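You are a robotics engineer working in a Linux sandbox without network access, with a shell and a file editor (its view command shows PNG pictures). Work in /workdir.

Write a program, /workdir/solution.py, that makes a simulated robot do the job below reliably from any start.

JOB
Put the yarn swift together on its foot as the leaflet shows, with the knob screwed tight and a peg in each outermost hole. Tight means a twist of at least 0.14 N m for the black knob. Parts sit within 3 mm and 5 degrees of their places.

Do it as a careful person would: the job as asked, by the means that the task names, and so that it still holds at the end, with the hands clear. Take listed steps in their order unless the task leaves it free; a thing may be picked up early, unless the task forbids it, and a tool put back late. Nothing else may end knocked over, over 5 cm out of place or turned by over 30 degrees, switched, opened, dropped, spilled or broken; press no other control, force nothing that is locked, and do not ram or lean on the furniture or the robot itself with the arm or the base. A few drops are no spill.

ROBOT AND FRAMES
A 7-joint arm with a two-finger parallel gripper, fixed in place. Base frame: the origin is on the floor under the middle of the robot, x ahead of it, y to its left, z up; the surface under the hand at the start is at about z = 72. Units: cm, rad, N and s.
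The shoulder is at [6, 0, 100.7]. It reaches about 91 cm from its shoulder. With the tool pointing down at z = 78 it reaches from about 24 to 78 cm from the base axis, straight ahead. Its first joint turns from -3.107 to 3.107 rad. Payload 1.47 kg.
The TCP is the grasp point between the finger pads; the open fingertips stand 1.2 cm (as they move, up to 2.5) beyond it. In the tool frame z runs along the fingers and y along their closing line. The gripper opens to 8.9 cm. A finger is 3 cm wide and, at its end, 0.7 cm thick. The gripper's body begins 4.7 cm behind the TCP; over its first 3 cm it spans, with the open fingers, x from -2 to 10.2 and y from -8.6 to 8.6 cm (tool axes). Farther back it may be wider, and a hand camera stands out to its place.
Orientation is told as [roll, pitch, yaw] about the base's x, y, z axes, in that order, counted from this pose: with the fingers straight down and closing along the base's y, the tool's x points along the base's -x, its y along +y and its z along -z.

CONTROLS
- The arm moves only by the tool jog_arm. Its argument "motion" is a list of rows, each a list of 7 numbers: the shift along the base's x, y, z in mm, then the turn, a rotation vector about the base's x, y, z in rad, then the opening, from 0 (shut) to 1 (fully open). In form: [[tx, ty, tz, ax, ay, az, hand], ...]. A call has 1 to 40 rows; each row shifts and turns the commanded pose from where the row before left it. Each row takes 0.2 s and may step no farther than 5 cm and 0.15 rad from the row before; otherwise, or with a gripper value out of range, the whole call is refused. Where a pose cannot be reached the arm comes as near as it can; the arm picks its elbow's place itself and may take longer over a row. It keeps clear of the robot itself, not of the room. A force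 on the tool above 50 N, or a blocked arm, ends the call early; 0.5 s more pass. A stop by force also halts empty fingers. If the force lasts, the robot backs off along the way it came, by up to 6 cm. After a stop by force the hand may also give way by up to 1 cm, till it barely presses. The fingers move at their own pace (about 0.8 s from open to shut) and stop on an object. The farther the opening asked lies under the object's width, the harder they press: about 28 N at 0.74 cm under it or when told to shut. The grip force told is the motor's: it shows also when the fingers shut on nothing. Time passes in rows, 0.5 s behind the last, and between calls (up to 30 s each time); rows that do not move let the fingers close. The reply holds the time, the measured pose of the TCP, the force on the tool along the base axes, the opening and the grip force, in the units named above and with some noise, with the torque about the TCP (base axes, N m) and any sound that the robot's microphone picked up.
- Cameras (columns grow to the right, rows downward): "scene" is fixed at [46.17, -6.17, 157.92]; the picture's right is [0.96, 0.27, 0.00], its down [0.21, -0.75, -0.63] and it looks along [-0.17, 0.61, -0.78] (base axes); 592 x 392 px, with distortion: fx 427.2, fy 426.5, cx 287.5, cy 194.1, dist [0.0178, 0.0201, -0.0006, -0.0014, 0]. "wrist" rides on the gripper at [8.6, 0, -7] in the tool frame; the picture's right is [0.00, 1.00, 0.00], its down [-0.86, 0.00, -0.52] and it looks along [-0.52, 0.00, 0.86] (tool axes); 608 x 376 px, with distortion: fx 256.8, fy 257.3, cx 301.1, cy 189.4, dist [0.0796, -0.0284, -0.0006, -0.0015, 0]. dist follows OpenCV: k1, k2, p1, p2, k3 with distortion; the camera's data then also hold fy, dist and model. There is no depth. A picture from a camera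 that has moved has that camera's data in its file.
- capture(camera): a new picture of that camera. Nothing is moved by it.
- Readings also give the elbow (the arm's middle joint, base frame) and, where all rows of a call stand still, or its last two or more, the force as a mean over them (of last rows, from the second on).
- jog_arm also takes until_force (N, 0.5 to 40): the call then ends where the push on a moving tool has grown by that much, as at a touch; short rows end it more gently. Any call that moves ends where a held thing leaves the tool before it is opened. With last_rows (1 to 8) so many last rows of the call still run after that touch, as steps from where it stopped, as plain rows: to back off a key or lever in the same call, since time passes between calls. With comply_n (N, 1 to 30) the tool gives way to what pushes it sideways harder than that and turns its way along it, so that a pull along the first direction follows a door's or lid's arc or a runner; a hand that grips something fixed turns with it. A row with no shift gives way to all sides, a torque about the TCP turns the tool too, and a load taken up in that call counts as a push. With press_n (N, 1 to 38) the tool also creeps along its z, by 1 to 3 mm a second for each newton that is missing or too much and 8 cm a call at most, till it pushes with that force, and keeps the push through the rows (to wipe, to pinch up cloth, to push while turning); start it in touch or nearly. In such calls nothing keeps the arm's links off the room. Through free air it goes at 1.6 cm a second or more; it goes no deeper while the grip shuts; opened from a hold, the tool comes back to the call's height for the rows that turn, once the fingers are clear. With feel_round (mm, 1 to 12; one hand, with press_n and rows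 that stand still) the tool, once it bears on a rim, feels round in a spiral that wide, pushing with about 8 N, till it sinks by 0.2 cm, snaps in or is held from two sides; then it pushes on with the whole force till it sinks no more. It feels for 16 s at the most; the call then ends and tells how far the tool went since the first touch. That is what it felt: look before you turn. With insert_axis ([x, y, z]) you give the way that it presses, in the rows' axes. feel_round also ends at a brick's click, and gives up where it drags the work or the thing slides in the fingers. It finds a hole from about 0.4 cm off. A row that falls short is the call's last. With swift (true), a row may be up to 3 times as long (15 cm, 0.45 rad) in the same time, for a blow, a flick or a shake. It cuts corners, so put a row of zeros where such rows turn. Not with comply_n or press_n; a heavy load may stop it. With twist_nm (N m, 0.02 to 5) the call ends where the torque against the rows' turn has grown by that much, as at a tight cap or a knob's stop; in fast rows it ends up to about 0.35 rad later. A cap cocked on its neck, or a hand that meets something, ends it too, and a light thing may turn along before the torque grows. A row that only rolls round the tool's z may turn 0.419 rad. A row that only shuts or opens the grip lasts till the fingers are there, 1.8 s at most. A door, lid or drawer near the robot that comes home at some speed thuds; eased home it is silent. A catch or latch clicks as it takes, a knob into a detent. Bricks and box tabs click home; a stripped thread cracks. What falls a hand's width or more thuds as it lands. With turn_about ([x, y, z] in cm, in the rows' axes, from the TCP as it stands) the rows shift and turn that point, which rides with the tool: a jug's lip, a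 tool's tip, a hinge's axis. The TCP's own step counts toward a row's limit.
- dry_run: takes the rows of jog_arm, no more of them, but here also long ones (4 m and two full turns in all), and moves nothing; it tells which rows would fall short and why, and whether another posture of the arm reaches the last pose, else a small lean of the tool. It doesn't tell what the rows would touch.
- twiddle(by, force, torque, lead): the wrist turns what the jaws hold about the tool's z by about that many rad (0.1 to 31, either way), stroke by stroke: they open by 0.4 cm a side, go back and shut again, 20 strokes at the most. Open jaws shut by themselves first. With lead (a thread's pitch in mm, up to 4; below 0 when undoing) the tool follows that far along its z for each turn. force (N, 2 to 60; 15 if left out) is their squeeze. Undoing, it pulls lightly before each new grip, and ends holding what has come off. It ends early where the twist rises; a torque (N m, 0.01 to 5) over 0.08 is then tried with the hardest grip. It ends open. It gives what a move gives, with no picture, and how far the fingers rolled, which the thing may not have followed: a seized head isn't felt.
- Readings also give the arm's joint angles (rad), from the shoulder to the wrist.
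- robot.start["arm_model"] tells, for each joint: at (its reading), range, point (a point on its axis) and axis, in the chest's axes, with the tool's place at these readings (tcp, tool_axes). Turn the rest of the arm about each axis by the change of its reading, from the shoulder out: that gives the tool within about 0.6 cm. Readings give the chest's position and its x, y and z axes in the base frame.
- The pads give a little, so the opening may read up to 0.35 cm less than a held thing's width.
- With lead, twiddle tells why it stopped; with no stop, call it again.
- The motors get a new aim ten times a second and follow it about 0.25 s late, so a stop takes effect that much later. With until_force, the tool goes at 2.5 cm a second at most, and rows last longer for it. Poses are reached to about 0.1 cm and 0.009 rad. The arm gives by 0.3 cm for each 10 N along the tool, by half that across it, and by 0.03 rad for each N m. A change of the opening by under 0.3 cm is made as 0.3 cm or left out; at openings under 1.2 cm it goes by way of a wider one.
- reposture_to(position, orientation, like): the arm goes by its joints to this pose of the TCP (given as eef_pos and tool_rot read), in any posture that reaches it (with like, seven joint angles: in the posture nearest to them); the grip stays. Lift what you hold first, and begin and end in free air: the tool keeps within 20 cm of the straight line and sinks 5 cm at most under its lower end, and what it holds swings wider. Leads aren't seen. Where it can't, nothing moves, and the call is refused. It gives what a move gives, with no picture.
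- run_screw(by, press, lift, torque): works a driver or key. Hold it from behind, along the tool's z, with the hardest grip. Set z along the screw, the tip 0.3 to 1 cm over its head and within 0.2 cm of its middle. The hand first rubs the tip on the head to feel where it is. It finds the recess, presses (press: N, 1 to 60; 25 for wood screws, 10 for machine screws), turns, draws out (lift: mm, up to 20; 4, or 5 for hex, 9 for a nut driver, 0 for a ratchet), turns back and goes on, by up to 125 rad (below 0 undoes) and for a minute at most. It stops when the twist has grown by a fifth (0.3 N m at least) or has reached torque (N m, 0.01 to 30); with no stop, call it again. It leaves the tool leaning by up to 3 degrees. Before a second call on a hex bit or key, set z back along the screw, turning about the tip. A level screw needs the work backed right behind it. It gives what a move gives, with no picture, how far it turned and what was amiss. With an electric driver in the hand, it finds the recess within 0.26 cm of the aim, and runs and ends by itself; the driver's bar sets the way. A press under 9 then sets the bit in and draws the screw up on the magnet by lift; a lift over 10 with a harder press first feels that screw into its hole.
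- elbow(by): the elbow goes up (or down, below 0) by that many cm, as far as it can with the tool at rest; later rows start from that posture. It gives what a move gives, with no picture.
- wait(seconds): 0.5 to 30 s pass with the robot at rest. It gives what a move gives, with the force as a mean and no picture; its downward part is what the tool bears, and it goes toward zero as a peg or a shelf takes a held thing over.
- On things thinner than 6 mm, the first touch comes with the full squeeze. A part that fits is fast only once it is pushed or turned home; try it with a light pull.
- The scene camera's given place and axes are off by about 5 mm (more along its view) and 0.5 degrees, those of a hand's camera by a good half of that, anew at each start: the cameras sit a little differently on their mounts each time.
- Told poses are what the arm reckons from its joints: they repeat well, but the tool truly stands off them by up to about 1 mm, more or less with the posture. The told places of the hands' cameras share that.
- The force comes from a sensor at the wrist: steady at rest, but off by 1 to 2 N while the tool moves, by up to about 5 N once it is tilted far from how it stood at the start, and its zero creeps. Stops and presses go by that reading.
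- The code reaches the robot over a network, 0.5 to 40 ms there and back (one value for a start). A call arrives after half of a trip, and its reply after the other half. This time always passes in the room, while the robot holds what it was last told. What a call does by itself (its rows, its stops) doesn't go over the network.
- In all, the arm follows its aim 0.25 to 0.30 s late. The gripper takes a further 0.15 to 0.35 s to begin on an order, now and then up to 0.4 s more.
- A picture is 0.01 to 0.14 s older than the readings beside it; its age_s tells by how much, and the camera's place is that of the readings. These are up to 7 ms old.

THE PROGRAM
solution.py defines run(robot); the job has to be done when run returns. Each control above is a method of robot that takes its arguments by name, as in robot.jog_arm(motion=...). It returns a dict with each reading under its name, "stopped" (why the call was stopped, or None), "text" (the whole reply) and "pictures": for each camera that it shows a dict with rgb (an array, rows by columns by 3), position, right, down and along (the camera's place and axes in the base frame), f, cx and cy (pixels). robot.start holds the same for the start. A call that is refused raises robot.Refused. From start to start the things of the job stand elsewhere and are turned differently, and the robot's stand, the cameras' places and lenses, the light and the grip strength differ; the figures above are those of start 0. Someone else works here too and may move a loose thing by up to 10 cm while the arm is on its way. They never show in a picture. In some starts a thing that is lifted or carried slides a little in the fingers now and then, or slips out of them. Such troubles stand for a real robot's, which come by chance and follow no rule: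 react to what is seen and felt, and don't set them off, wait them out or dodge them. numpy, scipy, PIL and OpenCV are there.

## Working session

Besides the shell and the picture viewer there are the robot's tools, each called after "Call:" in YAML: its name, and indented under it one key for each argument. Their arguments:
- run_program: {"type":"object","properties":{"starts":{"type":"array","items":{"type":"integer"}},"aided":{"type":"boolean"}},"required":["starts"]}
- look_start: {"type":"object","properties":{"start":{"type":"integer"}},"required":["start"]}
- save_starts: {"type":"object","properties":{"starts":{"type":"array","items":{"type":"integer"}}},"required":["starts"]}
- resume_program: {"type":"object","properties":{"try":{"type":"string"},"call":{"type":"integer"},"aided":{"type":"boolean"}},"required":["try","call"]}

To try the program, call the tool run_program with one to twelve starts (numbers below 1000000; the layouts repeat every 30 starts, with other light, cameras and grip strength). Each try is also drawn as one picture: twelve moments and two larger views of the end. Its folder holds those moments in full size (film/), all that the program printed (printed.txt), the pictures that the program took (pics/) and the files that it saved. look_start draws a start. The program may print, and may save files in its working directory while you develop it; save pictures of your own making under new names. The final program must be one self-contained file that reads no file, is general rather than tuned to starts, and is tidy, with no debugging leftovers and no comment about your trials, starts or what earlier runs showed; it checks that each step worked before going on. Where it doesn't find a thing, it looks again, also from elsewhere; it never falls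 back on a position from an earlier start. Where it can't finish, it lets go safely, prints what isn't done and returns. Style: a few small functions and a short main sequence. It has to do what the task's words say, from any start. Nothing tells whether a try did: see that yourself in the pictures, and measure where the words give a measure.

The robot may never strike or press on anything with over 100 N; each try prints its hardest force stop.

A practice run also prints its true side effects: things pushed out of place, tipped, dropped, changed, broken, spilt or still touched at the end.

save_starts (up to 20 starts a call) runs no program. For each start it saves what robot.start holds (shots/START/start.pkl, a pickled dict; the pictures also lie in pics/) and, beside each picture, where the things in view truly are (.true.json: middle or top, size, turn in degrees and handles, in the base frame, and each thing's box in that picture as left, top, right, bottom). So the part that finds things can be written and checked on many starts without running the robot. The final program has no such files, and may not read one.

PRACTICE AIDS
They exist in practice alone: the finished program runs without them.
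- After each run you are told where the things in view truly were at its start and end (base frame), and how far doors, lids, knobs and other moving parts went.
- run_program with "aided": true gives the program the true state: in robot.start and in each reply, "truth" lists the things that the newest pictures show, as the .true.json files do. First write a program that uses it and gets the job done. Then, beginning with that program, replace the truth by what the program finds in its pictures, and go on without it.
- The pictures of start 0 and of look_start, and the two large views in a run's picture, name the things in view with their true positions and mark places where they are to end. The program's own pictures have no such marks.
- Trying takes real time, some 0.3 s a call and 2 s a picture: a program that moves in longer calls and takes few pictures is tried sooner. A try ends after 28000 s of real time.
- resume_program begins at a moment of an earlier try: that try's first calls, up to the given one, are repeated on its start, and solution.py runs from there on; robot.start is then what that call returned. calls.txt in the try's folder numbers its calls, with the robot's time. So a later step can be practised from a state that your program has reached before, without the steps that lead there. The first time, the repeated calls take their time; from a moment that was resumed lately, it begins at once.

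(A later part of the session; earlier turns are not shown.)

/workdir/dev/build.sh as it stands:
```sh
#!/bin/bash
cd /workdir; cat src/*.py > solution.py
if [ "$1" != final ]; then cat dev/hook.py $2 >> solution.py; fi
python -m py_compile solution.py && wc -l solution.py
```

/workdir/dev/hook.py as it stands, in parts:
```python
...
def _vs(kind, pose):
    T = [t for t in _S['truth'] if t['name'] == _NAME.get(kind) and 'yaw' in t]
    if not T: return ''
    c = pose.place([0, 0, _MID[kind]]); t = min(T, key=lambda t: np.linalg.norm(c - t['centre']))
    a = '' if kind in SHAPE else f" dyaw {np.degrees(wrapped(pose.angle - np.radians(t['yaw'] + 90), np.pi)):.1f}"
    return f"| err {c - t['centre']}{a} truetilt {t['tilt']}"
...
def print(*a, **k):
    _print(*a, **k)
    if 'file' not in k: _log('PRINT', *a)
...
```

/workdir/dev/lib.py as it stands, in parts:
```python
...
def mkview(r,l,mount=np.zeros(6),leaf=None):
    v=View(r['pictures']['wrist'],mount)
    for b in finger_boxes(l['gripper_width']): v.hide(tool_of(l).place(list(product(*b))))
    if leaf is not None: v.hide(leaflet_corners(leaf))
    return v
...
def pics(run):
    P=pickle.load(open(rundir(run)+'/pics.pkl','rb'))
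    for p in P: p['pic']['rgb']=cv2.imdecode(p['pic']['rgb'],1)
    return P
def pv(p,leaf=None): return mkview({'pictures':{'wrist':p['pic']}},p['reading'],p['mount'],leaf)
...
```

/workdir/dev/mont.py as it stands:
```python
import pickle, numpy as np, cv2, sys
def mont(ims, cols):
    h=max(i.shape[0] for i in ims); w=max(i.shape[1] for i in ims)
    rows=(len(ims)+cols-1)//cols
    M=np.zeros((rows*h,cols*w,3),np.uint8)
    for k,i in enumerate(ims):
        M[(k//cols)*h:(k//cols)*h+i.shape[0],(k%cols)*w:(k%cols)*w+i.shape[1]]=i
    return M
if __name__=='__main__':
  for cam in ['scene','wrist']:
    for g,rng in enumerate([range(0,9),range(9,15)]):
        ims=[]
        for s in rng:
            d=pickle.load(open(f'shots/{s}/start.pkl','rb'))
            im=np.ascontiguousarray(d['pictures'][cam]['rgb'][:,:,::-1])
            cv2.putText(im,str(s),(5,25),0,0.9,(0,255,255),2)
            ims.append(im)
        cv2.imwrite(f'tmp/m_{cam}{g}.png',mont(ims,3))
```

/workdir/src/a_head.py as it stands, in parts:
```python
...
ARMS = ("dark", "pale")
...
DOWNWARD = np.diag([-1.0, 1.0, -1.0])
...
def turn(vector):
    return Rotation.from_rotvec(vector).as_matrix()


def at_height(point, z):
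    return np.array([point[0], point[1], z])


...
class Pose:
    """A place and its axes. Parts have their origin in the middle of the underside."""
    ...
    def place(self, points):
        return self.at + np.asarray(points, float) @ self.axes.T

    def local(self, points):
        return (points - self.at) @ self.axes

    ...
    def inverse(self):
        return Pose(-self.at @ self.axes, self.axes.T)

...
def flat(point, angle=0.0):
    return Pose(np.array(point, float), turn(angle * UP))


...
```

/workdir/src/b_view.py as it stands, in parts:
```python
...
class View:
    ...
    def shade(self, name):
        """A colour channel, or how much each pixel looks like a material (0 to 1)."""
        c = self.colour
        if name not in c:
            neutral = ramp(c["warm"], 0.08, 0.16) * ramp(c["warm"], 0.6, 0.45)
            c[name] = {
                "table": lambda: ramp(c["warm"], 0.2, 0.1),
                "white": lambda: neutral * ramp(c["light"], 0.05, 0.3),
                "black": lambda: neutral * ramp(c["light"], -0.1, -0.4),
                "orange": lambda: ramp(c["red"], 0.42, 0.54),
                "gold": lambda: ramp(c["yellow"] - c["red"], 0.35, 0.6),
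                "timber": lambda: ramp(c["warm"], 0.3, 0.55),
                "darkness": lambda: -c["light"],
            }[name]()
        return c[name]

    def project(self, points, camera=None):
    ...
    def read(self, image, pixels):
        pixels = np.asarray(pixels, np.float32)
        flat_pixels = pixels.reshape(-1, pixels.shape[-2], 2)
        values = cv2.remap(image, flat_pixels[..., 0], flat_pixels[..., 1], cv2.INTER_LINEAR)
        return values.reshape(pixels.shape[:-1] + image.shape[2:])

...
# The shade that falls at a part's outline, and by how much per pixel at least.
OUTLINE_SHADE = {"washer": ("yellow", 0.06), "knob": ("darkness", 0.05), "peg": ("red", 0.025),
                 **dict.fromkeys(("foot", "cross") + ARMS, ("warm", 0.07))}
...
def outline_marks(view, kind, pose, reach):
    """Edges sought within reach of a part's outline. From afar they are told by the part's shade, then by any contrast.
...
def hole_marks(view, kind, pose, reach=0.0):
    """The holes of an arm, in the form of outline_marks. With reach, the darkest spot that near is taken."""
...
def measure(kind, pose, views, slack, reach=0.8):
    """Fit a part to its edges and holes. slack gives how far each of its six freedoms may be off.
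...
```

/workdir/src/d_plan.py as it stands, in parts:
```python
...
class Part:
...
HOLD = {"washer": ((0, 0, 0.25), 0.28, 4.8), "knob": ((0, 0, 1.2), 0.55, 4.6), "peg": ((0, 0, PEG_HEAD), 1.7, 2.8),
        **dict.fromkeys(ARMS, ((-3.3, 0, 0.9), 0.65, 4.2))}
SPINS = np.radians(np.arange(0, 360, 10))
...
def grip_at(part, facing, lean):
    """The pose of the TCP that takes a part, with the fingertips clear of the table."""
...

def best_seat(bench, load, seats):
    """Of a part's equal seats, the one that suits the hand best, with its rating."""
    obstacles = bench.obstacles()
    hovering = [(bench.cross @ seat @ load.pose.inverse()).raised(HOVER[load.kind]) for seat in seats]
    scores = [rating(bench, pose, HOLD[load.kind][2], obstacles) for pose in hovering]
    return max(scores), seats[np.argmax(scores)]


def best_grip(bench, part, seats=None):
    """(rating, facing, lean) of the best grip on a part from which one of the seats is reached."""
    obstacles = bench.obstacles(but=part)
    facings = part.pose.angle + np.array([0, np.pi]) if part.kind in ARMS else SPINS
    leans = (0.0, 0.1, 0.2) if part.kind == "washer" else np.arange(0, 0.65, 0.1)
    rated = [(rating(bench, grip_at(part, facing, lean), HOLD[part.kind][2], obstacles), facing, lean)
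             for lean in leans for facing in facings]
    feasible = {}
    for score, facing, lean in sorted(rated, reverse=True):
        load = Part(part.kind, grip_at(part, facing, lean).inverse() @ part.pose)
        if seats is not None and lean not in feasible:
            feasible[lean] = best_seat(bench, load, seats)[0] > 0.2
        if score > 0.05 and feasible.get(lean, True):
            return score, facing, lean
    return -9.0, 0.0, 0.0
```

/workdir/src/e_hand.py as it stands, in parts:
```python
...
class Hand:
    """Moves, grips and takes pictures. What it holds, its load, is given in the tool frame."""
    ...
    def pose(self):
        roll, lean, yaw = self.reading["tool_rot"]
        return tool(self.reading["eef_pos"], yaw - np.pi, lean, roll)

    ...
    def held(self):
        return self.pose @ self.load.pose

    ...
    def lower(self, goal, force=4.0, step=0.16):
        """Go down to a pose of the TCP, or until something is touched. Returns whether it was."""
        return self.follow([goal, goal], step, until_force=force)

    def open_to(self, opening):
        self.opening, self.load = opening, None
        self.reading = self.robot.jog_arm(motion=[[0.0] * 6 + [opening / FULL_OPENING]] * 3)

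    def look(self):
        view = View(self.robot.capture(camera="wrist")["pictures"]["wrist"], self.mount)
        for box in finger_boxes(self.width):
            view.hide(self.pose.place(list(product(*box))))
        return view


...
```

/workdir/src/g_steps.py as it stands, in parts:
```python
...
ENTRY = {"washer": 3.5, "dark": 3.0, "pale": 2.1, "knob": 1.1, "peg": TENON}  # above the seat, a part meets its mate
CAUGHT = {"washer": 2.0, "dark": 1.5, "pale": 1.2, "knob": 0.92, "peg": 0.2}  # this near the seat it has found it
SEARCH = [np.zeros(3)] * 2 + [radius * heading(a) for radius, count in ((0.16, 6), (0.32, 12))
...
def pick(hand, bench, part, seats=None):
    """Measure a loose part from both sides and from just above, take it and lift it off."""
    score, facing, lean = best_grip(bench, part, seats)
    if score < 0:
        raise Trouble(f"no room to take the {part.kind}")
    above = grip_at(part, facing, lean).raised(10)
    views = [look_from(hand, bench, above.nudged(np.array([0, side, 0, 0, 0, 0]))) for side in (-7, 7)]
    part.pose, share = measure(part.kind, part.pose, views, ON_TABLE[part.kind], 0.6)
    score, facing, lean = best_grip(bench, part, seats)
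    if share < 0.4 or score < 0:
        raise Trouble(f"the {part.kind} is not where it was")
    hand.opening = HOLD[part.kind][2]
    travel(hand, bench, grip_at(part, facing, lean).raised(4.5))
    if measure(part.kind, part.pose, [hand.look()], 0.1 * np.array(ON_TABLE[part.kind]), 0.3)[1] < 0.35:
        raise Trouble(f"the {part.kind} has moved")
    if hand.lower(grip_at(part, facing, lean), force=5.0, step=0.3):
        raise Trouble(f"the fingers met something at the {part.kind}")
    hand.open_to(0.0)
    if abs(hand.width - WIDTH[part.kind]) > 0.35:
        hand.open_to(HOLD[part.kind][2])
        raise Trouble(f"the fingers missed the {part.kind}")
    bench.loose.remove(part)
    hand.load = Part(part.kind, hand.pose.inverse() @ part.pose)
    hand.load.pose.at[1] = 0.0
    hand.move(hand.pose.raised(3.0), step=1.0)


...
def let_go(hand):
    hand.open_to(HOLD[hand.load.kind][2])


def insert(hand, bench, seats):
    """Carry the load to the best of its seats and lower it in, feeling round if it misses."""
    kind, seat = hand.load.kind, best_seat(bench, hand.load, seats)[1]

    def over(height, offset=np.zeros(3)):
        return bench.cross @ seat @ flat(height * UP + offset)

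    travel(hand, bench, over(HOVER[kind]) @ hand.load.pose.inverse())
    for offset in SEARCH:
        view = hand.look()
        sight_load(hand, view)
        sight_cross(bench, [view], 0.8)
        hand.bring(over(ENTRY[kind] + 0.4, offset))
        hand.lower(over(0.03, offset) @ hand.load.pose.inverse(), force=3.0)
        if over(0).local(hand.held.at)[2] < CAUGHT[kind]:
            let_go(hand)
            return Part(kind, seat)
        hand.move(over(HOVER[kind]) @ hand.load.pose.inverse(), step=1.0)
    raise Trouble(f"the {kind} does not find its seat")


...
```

Call:
resume_program:
  try: "017_start9"
  call: 82
  aided: true

```text
start 9: the program ran to its end; ended at 205 s after 14 calls; force stops 0; side effects: sw upper is still touched; picture: runs/019_start9/film.png
truly, at the start (base frame, cm): brass washer middle [37.9, 22.7, 73.4], turned -52.0 degrees; dark swift arm middle [17.9, 56.6, 72.9], turned -46.0 degrees; pale swift arm middle [21.8, 71.6, 72.9], turned 125.0 degrees; swift peg middle [52.4, 31.6, 77.5], turned -52.0 degrees; swift peg middle [50.1, 34.6, 77.5], turned -52.0 degrees; swift peg middle [49.4, 29.3, 77.5], turned -52.0 degrees; swift peg middle [47.1, 32.3, 77.5], turned -52.0 degrees; black knob middle [35.2, 50.1, 73.0], turned 72.0 degrees; peg board middle [41.5, 25.5, 73.0], turned -52.0 degrees; leaflet middle [53.2, 57.3, 85.3], turned -46.0 degrees
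truly, at the end (base frame, cm): dark swift arm middle [30.7, 40.7, 78.6], turned 8.0 degrees; pale swift arm middle [30.7, 40.6, 79.5], turned 97.0 degrees; swift peg middle [49.4, 29.3, 77.5], turned -52.0 degrees; black knob middle [35.2, 50.1, 73.0], turned 72.0 degrees; peg board middle [41.5, 25.5, 73.0], turned -52.0 degrees; leaflet middle [53.2, 57.3, 85.3], turned -46.0 degrees
start [30.69, 40.67, 78.61] [0.1, 1.0, -1.7] [-0.04, 0.01, 0.02] stopped in row 13: t
up [30.726, 40.657, 78.942] [-0.3, 0.2, -1.2] [-0.03, -0.01, 0.0] 
 probe [30.85, 40.66, 79.025] [-2.4, 0.7, -1.2] [-0.04, 0.02, 0.02] 
 probe [30.693, 40.647, 79.009] [3.0, 0.3, -1.4] [-0.03, -0.04, -0.01] 
 probe [30.701, 40.803, 78.954] [-0.7, -1.2, -1.3] [-0.07, 0.0, -0.06] 
 probe [30.676, 40.637, 78.985] [-0.1, 3.8, -2.6] [0.01, 0.03, 0.13] 
back [30.685, 40.634, 78.972] [-0.3, 0.9, -1.0] [0.01, -0.01, 0.03] 
mid [30.696, 40.718, 78.952] [-0.4, 0.1, -1.4] [-0.01, -0.02, 0.0] 
 probe [30.85, 40.686, 79.014] [-2.9, -0.2, -0.4] [-0.02, 0.01, 0.0] 
 probe [30.68, 40.697, 79.015] [2.4, 0.0, -1.3] [-0.02, 0.0, -0.03] 
 probe [30.663, 40.81, 78.944] [-0.8, -2.7, -1.0] [-0.05, -0.04, -0.1] 
 probe [30.693, 40.641, 79.022] [0.1, 2.7, -1.5] [0.01, 0.02, 0.07] 
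back [30.716, 40.731, 79.012] [-0.2, 0.1, -1.3] [-0.02, 0.0, 0.0] 
mid [30.726, 40.731, 79.012] [-0.4, 0.1, -1.4] [-0.02, -0.02, -0.01] 
lower [30.737, 40.704, 78.542] [-0.2, 0.2, -1.0] [-0.02, 0.02, 0.01] stopped in row 7: th
```

```bash
cd /workdir && cat > tmp/x.py <<'E'

def _run(robot):
    h=Hand(robot); h.opening=0.0; h.load=Part('pale',h.pose.inverse()@flat([30.69,40.67,78.61],np.radians(7.4)))
    def say(n): print(n,h.held.at.round(3).tolist(),h.reading['contact_force'],h.reading['wrist_torque'],(h.reading['stopped'] or '')[:200], h.reading['clock'])
    c=h.held; inv=h.load.pose.inverse(); say('start')
    h.reading=robot.jog_arm(motion=[[0]*7]*3,press_n=4,feel_round=1.5,insert_axis=[0,0,-1]); say('feel'); print(h.reading['text'][-400:])
    h.look(); print(_vs('pale',h.held),_vs('dark',h.held))
    let_go(h); h.look(); print(_vs('pale',c),_vs('dark',c))
E
dev/build.sh dev tmp/x.py
```

```text
1138 solution.py
```

Call:
resume_program:
  try: "017_start9"
  call: 82
  aided: true

```text
start 9: the program ran to its end; ended at 194 s after 4 calls; force stops 0; side effects: none; picture: runs/020_start9/film.png
truly, at the start (base frame, cm): brass washer middle [37.9, 22.7, 73.4], turned -52.0 degrees; dark swift arm middle [17.9, 56.6, 72.9], turned -46.0 degrees; pale swift arm middle [21.8, 71.6, 72.9], turned 125.0 degrees; swift peg middle [52.4, 31.6, 77.5], turned -52.0 degrees; swift peg middle [50.1, 34.6, 77.5], turned -52.0 degrees; swift peg middle [49.4, 29.3, 77.5], turned -52.0 degrees; swift peg middle [47.1, 32.3, 77.5], turned -52.0 degrees; black knob middle [35.2, 50.1, 73.0], turned 72.0 degrees; peg board middle [41.5, 25.5, 73.0], turned -52.0 degrees; leaflet middle [53.2, 57.3, 85.3], turned -46.0 degrees
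truly, at the end (base frame, cm): dark swift arm middle [30.8, 40.7, 78.6], turned 7.0 degrees; pale swift arm middle [30.8, 40.6, 78.6], turned 97.0 degrees; swift peg middle [49.4, 29.3, 77.5], turned -52.0 degrees; black knob middle [35.2, 50.1, 73.0], turned 72.0 degrees; peg board middle [41.5, 25.5, 73.0], turned -52.0 degrees; leaflet middle [53.2, 57.3, 85.3], turned -46.0 degrees
start [30.69, 40.67, 78.61] [0.1, 1.0, -1.7] [-0.04, 0.01, 0.02] stopped in row 13: the force on the tool changed by as much as was asked; the commanded pose now lies on the row's line, as far along as the tool got 187.6
feel [30.845, 40.677, 77.686] [-0.6, -0.7, 0.9] [0.02, -0.07, 0.0] stopped in row 3: it sank and bears again, or is held from two sides; the commanded pose is now the measured one 192.2
0.3, 0.852, 2.318, -0.578, 0.642, 1.435]
elbow: [16.51, 6.89, 127.71]
joints allow a turn about the tool's z of: [1.745, -4.887]
the tool went since the first touch: [0.08, 0.08, -0.89]
chest position: [-0.01, -0.01, 100.7]
chest axes: [[1.0, 0.0, 0.0], [0.0, 1.0, 0.0], [0.0, 0.0, 1.0]]
stopped in row 3: it sank and bears again, or is held from two sides; the commanded pose is now the measured one
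| err [ 0.03  0.09 -0.01] truetilt 1 | err [ 0.03 -0.01 -0.01] truetilt 0
| err [-0.11  0.07  0.91] truetilt 0 | err [-0.11 -0.03  0.91] truetilt 0
```

```bash
cd /workdir
python - <<'E'
p='/workdir/src/e_hand.py'; s=open(p).read()
s=s.replace('''    def open_to(''','''    def feel_round(self):
        """Ease the load over a step on the spindle."""
        self.reading = self.robot.jog_arm(motion=[[0.0] * 7] * 3, press_n=4.0, feel_round=1.5, insert_axis=[0, 0, -1])

    def open_to(''')
open(p,'w').write(s)

p='/workdir/src/d_plan.py'; s=open(p).read()
s=s.replace('''        **dict.fromkeys(ARMS, ((-3.3, 0, 0.9), 0.65, 4.2))}''','''        "dark": ((-2.0, 0, 0.9), 0.65, 4.2), "pale": ((-3.2, 0, 0.9), 0.65, 4.2)}''')
s=s.replace('''def best_seat(''','''def in_fingers(grip, part):
    """The part in the frame of a tool that has shut on it, which centres and squares it."""
    seen = grip.inverse() @ part.pose
    pitch = np.arctan2(-seen.axes[0, 2], -seen.axes[2, 2])
    return Part(part.kind, Pose(seen.at * [1, 0, 1], turn([0, pitch, 0]) @ DOWNWARD))


def best_seat(''')
s=s.replace("load = Part(part.kind, grip_at(part, facing, lean).inverse() @ part.pose)","load = in_fingers(grip_at(part, facing, lean), part)")
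open(p,'w').write(s)

p='/workdir/src/g_steps.py'; s=open(p).read()
s=s.replace('''    hand.load = Part(part.kind, hand.pose.inverse() @ part.pose)
    hand.load.pose.at[1] = 0.0
''','''    hand.load = in_fingers(hand.pose, part)
''')
s=s.replace('''CAUGHT = {"washer": 2.0, "dark": 1.5, "pale": 1.2, "knob": 0.92, "peg": 0.2}''','''CAUGHT = {"washer": 0.3, "dark": 0.3, "pale": 0.3, "knob": 0.92, "peg": 0.2}''')
s=s.replace('''def insert(''','''def sink(hand, seat):
    """Lower the load from just above its seat. Returns whether it got there."""
    kind = hand.load.kind
    for _ in range(3):
        height = seat.local(hand.held.at)[2]
        hand.lower(Pose(hand.pose.at - height * seat.axes[:, 2], hand.pose.axes), force=3.0)
        height = seat.local(hand.held.at)[2]
        if height < CAUGHT[kind] or height > ENTRY[kind] - 0.5 or kind == "peg":
            break
        hand.feel_round()
    return seat.local(hand.held.at)[2] < CAUGHT[kind]


def insert(''')
s=s.replace('''        hand.lower(over(0.03, offset) @ hand.load.pose.inverse(), force=3.0)
        if over(0).local(hand.held.at)[2] < CAUGHT[kind]:
''','''        if sink(hand, over(0.02)):
''')
open(p,'w').write(s)
E
dev/build.sh
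```

```text
1152 solution.py
```

Call:
run_program:
  starts: [9]
  aided: true

```text
start 9: the program ran to its end; ended at 1102 s after 759 calls; force stops 0; side effects: none; picture: runs/021_start9/film.png
truly, at the start (base frame, cm): brass washer middle [37.9, 22.7, 73.4], turned -52.0 degrees; dark swift arm middle [17.9, 56.6, 72.9], turned -46.0 degrees; pale swift arm middle [21.8, 71.6, 72.9], turned 125.0 degrees; swift peg middle [52.4, 31.6, 77.5], turned -52.0 degrees; swift peg middle [50.1, 34.6, 77.5], turned -52.0 degrees; swift peg middle [49.4, 29.3, 77.5], turned -52.0 degrees; swift peg middle [47.1, 32.3, 77.5], turned -52.0 degrees; black knob middle [35.2, 50.1, 73.0], turned 72.0 degrees; peg board middle [41.5, 25.5, 73.0], turned -52.0 degrees; leaflet middle [53.2, 57.3, 85.3], turned -46.0 degrees
truly, at the end (base frame, cm): dark swift arm middle [30.8, 40.6, 78.6], turned 8.0 degrees; pale swift arm middle [30.8, 40.6, 78.6], turned 98.0 degrees; swift peg middle [52.4, 31.6, 77.5], turned -52.0 degrees; swift peg middle [50.1, 34.6, 77.5], turned -52.0 degrees; swift peg middle [49.4, 29.3, 77.5], turned -52.0 degrees; swift peg middle [47.1, 32.3, 77.5], turned -52.0 degrees; black knob middle [17.2, 50.9, 73.0], turned -132.0 degrees; peg board middle [41.5, 25.5, 73.0], turned -52.0 degrees; leaflet middle [53.2, 57.3, 85.3], turned -46.0 degrees
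the knob does not come tight; looking again
the knob does not find its seat; looking again
the knob does not find its seat; looking again
the knob does not find its seat; looking again
the knob does not find its seat; looking again
Not done: the knob is not fitted
```

```bash
cd /workdir && grep -n "jog_arm\|let_go\|^[a-zP]" runs/021_start9/log.txt | cut -c1-150 | head -32; awk '/pick knob/{f=1} f' runs/021_start9/log.txt | cut -c1-190 | grep -v "sight \(peg\)" | head -62
```

```text
11:survey
20:pick washer
26:  [26] jog_arm t=61.6 [37.9, 22.7, 75.66] F [0.2, 0.2, -0.1] w 4.77   
27:insert
31:  [35] jog_arm t=75.8 [30.69, 40.65, 82.02] F [0.0, -0.1, -0.3] w 3.39 stopped in row 12: the force on the tool changed by as much as was asked; th
32:  [37] jog_arm t=97.3 [30.7, 40.69, 79.69] F [-0.8, -2.2, 5.7] w 3.39   
33:    let_go washer [30.66 40.75 77.25] F [-0.8, -2.2, 5.7]
34:survey washer
45:pick dark
51:  [52] jog_arm t=137.6 [16.39, 55.29, 74.73] F [-0.3, 0.1, -0.1] w 4.19   
52:insert
56:  [61] jog_arm t=155.1 [31.08, 38.65, 80.46] F [-0.2, 0.1, 0.3] w 2.59 stopped in row 24: the force on the tool changed by as much as was asked; th
57:    let_go dark [30.8  40.67 77.7 ] F [-0.2, 0.1, 0.3]
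58:survey dark
70:pick pale
76:  [76] jog_arm t=189.3 [19.07, 69.61, 74.9] F [-0.3, 0.1, -0.1] w 4.24   
77:insert
82:  [85] jog_arm t=205.8 [27.46, 40.17, 81.49] F [-0.4, -0.2, 0.3] w 2.59 stopped in row 13: the force on the tool changed by as much as was asked; t
83:  [86] jog_arm t=210.1 [27.45, 40.12, 80.65] F [-0.7, 0.1, 0.4] w 2.59 stopped in row 3: it sank and bears again, or is held from two sides; the co
84:  [87] jog_arm t=211.6 [27.48, 40.14, 80.65] F [-0.3, -0.2, -0.1] w 2.59   
85:    let_go pale [30.76 40.7  77.71] F [-0.3, -0.2, -0.1]
86:survey pale
97:pick knob
103:  [102] jog_arm t=247.2 [35.1, 50.05, 74.91] F [-0.5, 0.3, -0.2] w 4.61   
104:insert
109:  [111] jog_arm t=260.7 [30.8, 40.92, 83.67] F [-0.3, 0.1, 0.3] w 3.07 stopped in row 6: the force on the tool changed by as much as was asked; th
110:    let_go knob [30.7  40.73 80.53] F [-0.3, 0.1, 0.3]
111:tighten
117:PRINT the knob does not come tight; looking again
118:survey
127:pick knob
133:  [132] jog_arm t=308.2 [38.47, 52.69, 75.2] F [-0.1, 0.2, -0.3] w 4.61   
pick knob
  [97] pic 30 [32.76, 56.7, 85.12] [-0.002, 0.0, -2.791]
  [99] pic 31 [37.42, 43.52, 85.17] [0.005, 0.0, -2.793]
    measure knob [35.1  50.05 71.75] ang 0.0 tilt 0.0 moved [ 0.01 -0.05 -0.27] share 0.64 views 2 | err [-0.1  -0.05 -0.25] truetilt 0
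  [101] pic 32 [35.17, 50.07, 79.39] [-0.005, -0.002, -2.793]
    measure knob [34.98 50.17 71.77] ang 0.0 tilt 0.0 moved [-0.12  0.12  0.01] share 0.72 views 1 | err [-0.22  0.07 -0.23] truetilt 0
  [102] jog_arm t=247.2 [35.1, 50.05, 74.91] F [-0.5, 0.3, -0.2] w 4.61   
insert
  [106] pic 33 [30.79, 40.56, 85.3] [0.0, 0.0, -2.135]
    measure knob [30.67 40.4  82.16] ang -122.3 tilt 0.1 moved [-0.14 -0.19  0.01] share 0.77 views 1 | err [-0.13 -0.2  -0.24] truetilt 0
    measure foot [30.75 40.71 72.  ] ang 0.0 tilt 0.0 moved [0.06 0.01 0.  ] share 0.55 views 1 
    measure cross [30.74 40.65 77.72] ang 97.8 tilt 0.5 moved [-0.01 -0.06  0.02] share 0.65 views 1 | err [-0.06  0.05  0.02] truetilt 0
  [111] jog_arm t=260.7 [30.8, 40.92, 83.67] F [-0.3, 0.1, 0.3] w 3.07 stopped in row 6: the force on the tool changed by as much as was asked; the commanded pose now lies on the ro  
    let_go knob [30.7  40.73 80.53] F [-0.3, 0.1, 0.3]
tighten
  [115] twiddle t=267.8 [30.75, 40.65, 83.46] F [-0.5, 0.2, -0.3] w 0.0 the jaws are shut, and hold nothing  0.0
  [116] twiddle t=269.8 [30.75, 40.65, 83.46] F [-0.5, 0.1, -0.3] w 0.0 the jaws are shut, and hold nothing  0.0
  [117] twiddle t=271.9 [30.75, 40.65, 83.46] F [-0.5, 0.1, -0.1] w 0.0 the jaws are shut, and hold nothing  0.0
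  [118] twiddle t=274.0 [30.75, 40.65, 83.46] F [-0.4, 0.2, -0.2] w 0.0 the jaws are shut, and hold nothing  0.0
  [119] twiddle t=276.0 [30.75, 40.65, 83.46] F [-0.3, 0.2, -0.3] w 0.0 the jaws are shut, and hold nothing  0.0
PRINT the knob does not come tight; looking again
survey
  [121] pic 34 [13.9, 52.46, 105.9] [-0.005, -0.003, -0.81]
  [123] pic 35 [30.03, 44.21, 106.05] [-0.002, 0.122, -2.374]
  [125] pic 36 [40.97, 25.55, 106.03] [0.01, 0.002, 2.335]
    find_cross [98.]
    measure foot [30.7  40.67 72.  ] ang 0.0 tilt 0.0 moved [ 0.01 -0.03  0.  ] share 0.55 views 3 
    measure cross [30.76 40.65 77.74] ang 97.8 tilt 0.1 moved [ 0.05 -0.02  0.04] share 0.82 views 3 | err [-0.04  0.05  0.04] truetilt 0
    sight knob [38.67 53.03 72.05]  [-0.03  0.03  0.05] ;
pick knob
  [127] pic 37 [32.46, 56.31, 85.15] [-0.002, 0.197, -2.095]
  [129] pic 38 [44.56, 49.21, 85.04] [-0.002, 0.197, -2.095]
    measure knob [38.66 53.04 72.05] ang 0.0 tilt 0.0 moved [-0.01  0.02  0.01] share 0.76 views 2 | err [-0.04  0.04  0.05] truetilt 180
  [131] pic 39 [38.43, 52.64, 79.65] [-0.002, 0.206, -2.096]
    measure knob [38.65 53.08 72.05] ang 0.0 tilt 0.0 moved [-0.02  0.04 -0.  ] share 0.78 views 1 | err [-0.05  0.08  0.05] truetilt 180
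  [132] jog_arm t=308.2 [38.47, 52.69, 75.2] F [-0.1, 0.2, -0.3] w 4.61   
insert
  [136] pic 40 [30.59, 40.26, 85.34] [0.0, 0.199, -2.133]
    measure knob [30.76 40.65 82.19] ang -122.2 tilt 0.1 moved [-0.06  0.04 -0.  ] share 0.92 views 1 | err [-0.05  0.05  0.09] truetilt 180
    measure foot [30.69 40.68 72.  ] ang 0.0 tilt 0.0 moved [-0.   -0.01  0.  ] share 0.58 views 1 
    measure cross [30.71 40.66 77.7 ] ang 97.7 tilt 0.3 moved [ 0.02 -0.01  0.  ] share 0.71 views 1 | err [-0.09  0.07  0.  ] truetilt 0
  [141] jog_arm t=321.2 [30.58, 40.33, 83.98] F [-0.3, 0.0, 0.0] w 3.12 stopped in row 5: the force on the tool changed by as much as was asked; the commanded pose now lies on the ro  
  [143] pic 41 [30.56, 40.33, 85.35] [-0.003, 0.187, -2.134]
    measure knob [30.71 40.69 82.2 ] ang -122.2 tilt 0.6 moved [ 0.02 -0.01 -0.  ] share 0.95 views 1 | err [0.02 0.09 0.1 ] truetilt 179
    measure foot [30.71 40.69 72.  ] ang 0.0 tilt 0.0 moved [ 0.02 -0.01  0.  ] share 0.58 views 1 
    measure cross [30.73 40.67 77.71] ang 97.7 tilt 0.3 moved [ 0.02 -0.02  0.01] share 0.70 views 1 | err [-0.07  0.07  0.01] truetilt 0
  [148] jog_arm t=328.8 [30.58, 40.39, 84.01] F [-0.1, 0.1, 0.1] w 3.12 stopped in row 5: the force on the tool changed by as much as was asked; the commanded pose now lies on the ro  
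  [150] pic 42 [30.53, 40.25, 85.35] [0.003, 0.19, -2.133]
    measure knob [30.72 40.61 82.2 ] ang -122.2 tilt 0.4 moved [ 0.02  0.01 -0.  ] share 0.91 views 1 | err [-0.08  0.02  0.1 ] truetilt 179
    measure foot [30.71 40.68 72.  ] ang 0.0 tilt 0.0 moved [ 0.02 -0.01  0.  ] share 0.58 views 1 
    measure cross [30.74 40.67 77.73] ang 97.8 tilt 0.2 moved [ 0.03 -0.01  0.03] share 0.71 views 1 | err [-0.06  0.07  0.03] truetilt 0
  [155] jog_arm t=336.4 [30.45, 40.13, 84.0] F [-0.2, 0.0, 0.2] w 3.12 stopped in row 5: the force on the tool changed by as much as was asked; the commanded pose now lies on the ro  
  [157] pic 43 [30.54, 40.3, 85.36] [0.004, 0.19, -2.133]
    measure knob [30.72 40.64 82.21] ang -122.3 tilt 0.5 moved [-0.01 -0.02  0.  ] share 0.95 views 1 | err [-0.08  0.05  0.01] truetilt 179
    measure foot [30.71 40.68 72.  ] ang 0.0 tilt 0.0 moved [ 0.02 -0.01  0.  ] share 0.58 views 1 
    measure cross [30.74 40.67 77.73] ang 97.8 tilt 0.2 moved [ 0.03 -0.02  0.03] share 0.72 views 1 | err [-0.06  0.07  0.03] truetilt 0
  [162] jog_arm t=344.1 [30.72, 40.21, 83.99] F [-0.2, 0.1, 0.3] w 3.12 stopped in row 5: the force on the tool changed by as much as was asked; the commanded pose now lies on the ro  
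  [164] pic 44 [30.53, 40.3, 85.34] [0.003, 0.19, -2.133]
    measure knob [30.73 40.65 82.19] ang -122.2 tilt 0.4 moved [0.02 0.01 0.  ] share 0.95 views 1 | err [-0.07  0.06 -0.01] truetilt 179
    measure foot [30.71 40.69 72.  ] ang 0.0 tilt 0.0 moved [ 0.02 -0.01  0.  ] share 0.58 views 1 
    measure cross [30.74 40.67 77.73] ang 97.8 tilt 0.2 moved [ 0.03 -0.01  0.03] share 0.73 views 1 | err [-0.06  0.08  0.03] truetilt 0
  [169] jog_arm t=351.8 [30.71, 40.32, 83.98] F [0.2, 0.4, 0.0] w 3.12 stopped in row 4: the force on the tool changed by as much as was asked; the commanded pose now lies on the ro  
```

```bash
cd /workdir && cat > dev/ov.py <<'E'
from lib import *
def crop(p,kind,pose,half=45,z=5,gain=1.8):
    v=pv(p); m=np.vstack([outline_marks(v,kind,pose,0.12),hole_marks(v,kind,pose)])
    c=v.project(pose.place([0,0,{'knob':1,'peg':3}.get(kind,0)])); A=np.array([[-z,0,z*(c[0]+half)],[0,-z,z*(c[1]+half)]])
    im=cv2.warpAffine(np.clip(255*(p['pic']['rgb'][:,:,::-1]/255*gain)**0.8,0,255).astype(np.uint8),A,(2*half*z,2*half*z),flags=cv2.INTER_CUBIC)
    px=v.project(pose.place(m[:,:3])); e=((px-m[:,5:7])*m[:,3:5]).sum(1)
    for q,x in zip(px,e): cv2.circle(im,tuple(np.round(A@np.r_[q,1]).astype(int)),1,(0,0,255) if np.isnan(x) else (0,255,0) if abs(x)<1 else (0,255,255),-1)
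    return im
def true_pose(p,kind):
    n={'washer':'brass washer','knob':'black knob'}[kind]; t=[t for t in p['truth'] if t['name']==n][0]
    return flat(np.array(t['centre'])-[0,0,{'washer':.25,'knob':1}[kind]])
E
cat > tmp/t.py <<'E'
import sys; sys.path.insert(0,'dev')
from ov import *
P=pics('021')
cv2.imwrite('tmp/a.png',mont([crop(P[i],'knob',true_pose(P[i],'knob')) for i in (30,31,32,33,37,38,39,40)],4))
E
python tmp/t.py
```

```text
(no output)
```

View /workdir/tmp/a.png

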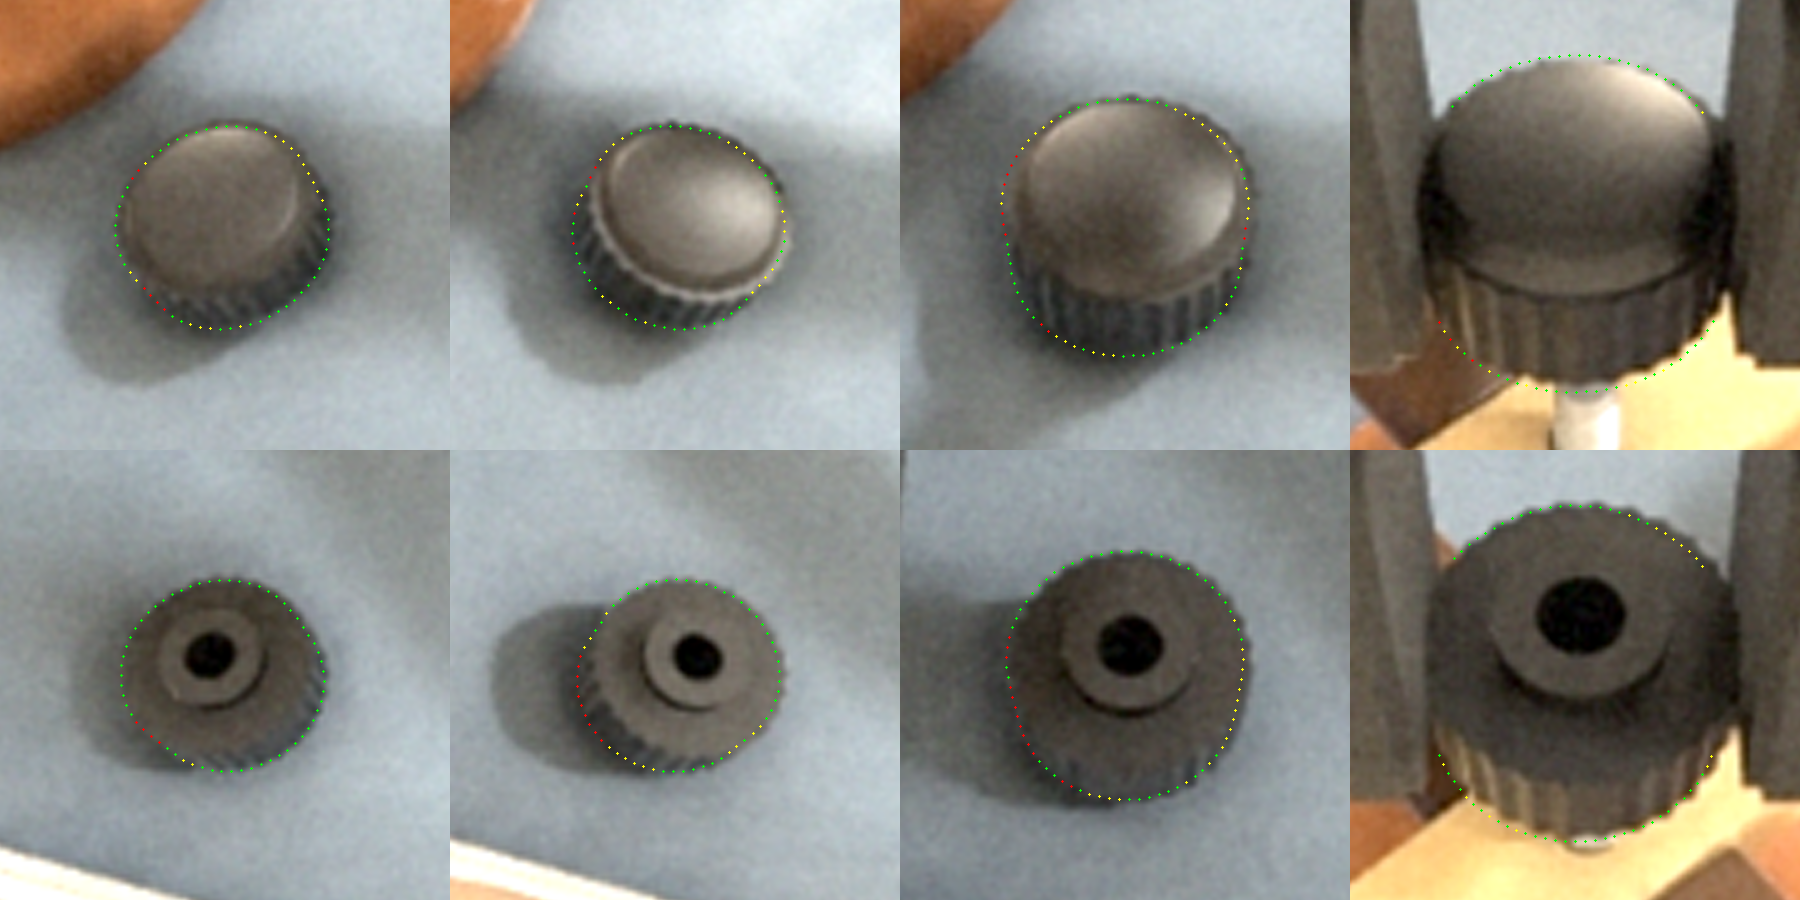

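```bash
cd /workdir && python - <<'E'
p='/workdir/src/b_view.py'; s=open(p).read()
s=s.replace('''"darkness": lambda: -c["light"],''','''"dull": lambda: -c["light"] - 2 * np.minimum(abs(c["warm"] - 0.33), 0.35),''').replace('"knob": ("darkness", 0.05)','"knob": ("dull", 0.06)')
open(p,'w').write(s)
E
cat > tmp/t.py <<'E'
import sys; sys.path.insert(0,'dev')
from ov import *
C=pickle.load(open('data/mounts.pkl','rb'))
for s in C:
    P,T=pickle.load(open(f'data/e{s}.pkl','rb')); t=list(T['black knob'].values())[-1]; D={n:(r,l) for n,r,l in P}; tr=np.r_[t['centre'][:2],t['foot_top_z'][0]]
    V=[mkview(*D[n],C[s]) for n in ['survey0','survey1','survey2']]
    p,q=measure('knob',flat(at_height(tr+.2,72.4)),V,[1,1,.5,0,0,0]); p2,q2=measure('knob',flat(at_height(p.at,tr[2])),[mkview(*D['knob'],C[s])],[1,1,0,0,0,0],.5); print(s,p.at-tr,round(q,2),p2.at-tr,round(q2,2))
P=pics('021')
for I in ((6,7,8),(13,14,15),(20,21,22),(27,28,29),(30,31),(32,)):
    tr=np.array([35.2,50.1,72]); 
    for sl in (.5,0):
        p,q=measure('knob',flat(at_height(tr+.2,72.4 if sl else 72)),[pv(P[i]) for i in I],[1,1,sl,0,0,0],.6); print(I,p.at-tr,round(q,2),end=' ')
    print()
E
python tmp/t.py
```

```text
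0 [0.06 0.04 0.04] 1.0 [0.05 0.02 0.  ] 0.98
1 [0.03 0.04 0.11] 0.97 [-0.   -0.03  0.  ] 1.0
3 [ 0.   -0.06  0.  ] 1.0 [ 0.01 -0.03  0.  ] 1.0
4 [-0.15  0.05  0.11] 0.9 [-0.12 -0.01  0.  ] 0.9
5 [ 0.06  0.01 -0.09] 0.99 [0.04 0.03 0.  ] 0.95
8 [ 0.02 -0.07 -0.01] 1.0 [-0.04 -0.05  0.  ] 0.97
9 [-0.05 -0.03  0.08] 1.0 [-0.06  0.01  0.  ] 0.9
12 [-0.14 -0.1   0.08] 0.97 [-0.06 -0.08  0.  ] 0.83
13 [-0.05 -0.06  0.05] 1.0 [-0.04 -0.12  0.  ] 0.93
14 [-0.03 -0.06  0.05] 1.0 [-0.01 -0.06  0.  ] 0.97
(6, 7, 8) [-0.07 -0.01  0.06] 0.99 (6, 7, 8) [-0.07 -0.01  0.  ] 0.99 
(13, 14, 15) [-0.1  -0.    0.07] 1.0 (13, 14, 15) [-0.09 -0.    0.  ] 1.0 
(20, 21, 22) [-0.11  0.03 -0.  ] 0.79 (20, 21, 22) [-0.11  0.03  0.  ] 0.79 
(27, 28, 29) [-0.11  0.01  0.03] 0.71 (27, 28, 29) [-0.11  0.    0.  ] 0.71 
(30, 31) [-0.05  0.04  0.04] 0.62 (30, 31) [-0.06  0.02  0.  ] 0.64 
(32,) [0.25 0.2  0.46] 0.77 (32,) [-0.09  0.13  0.  ] 0.75 
```

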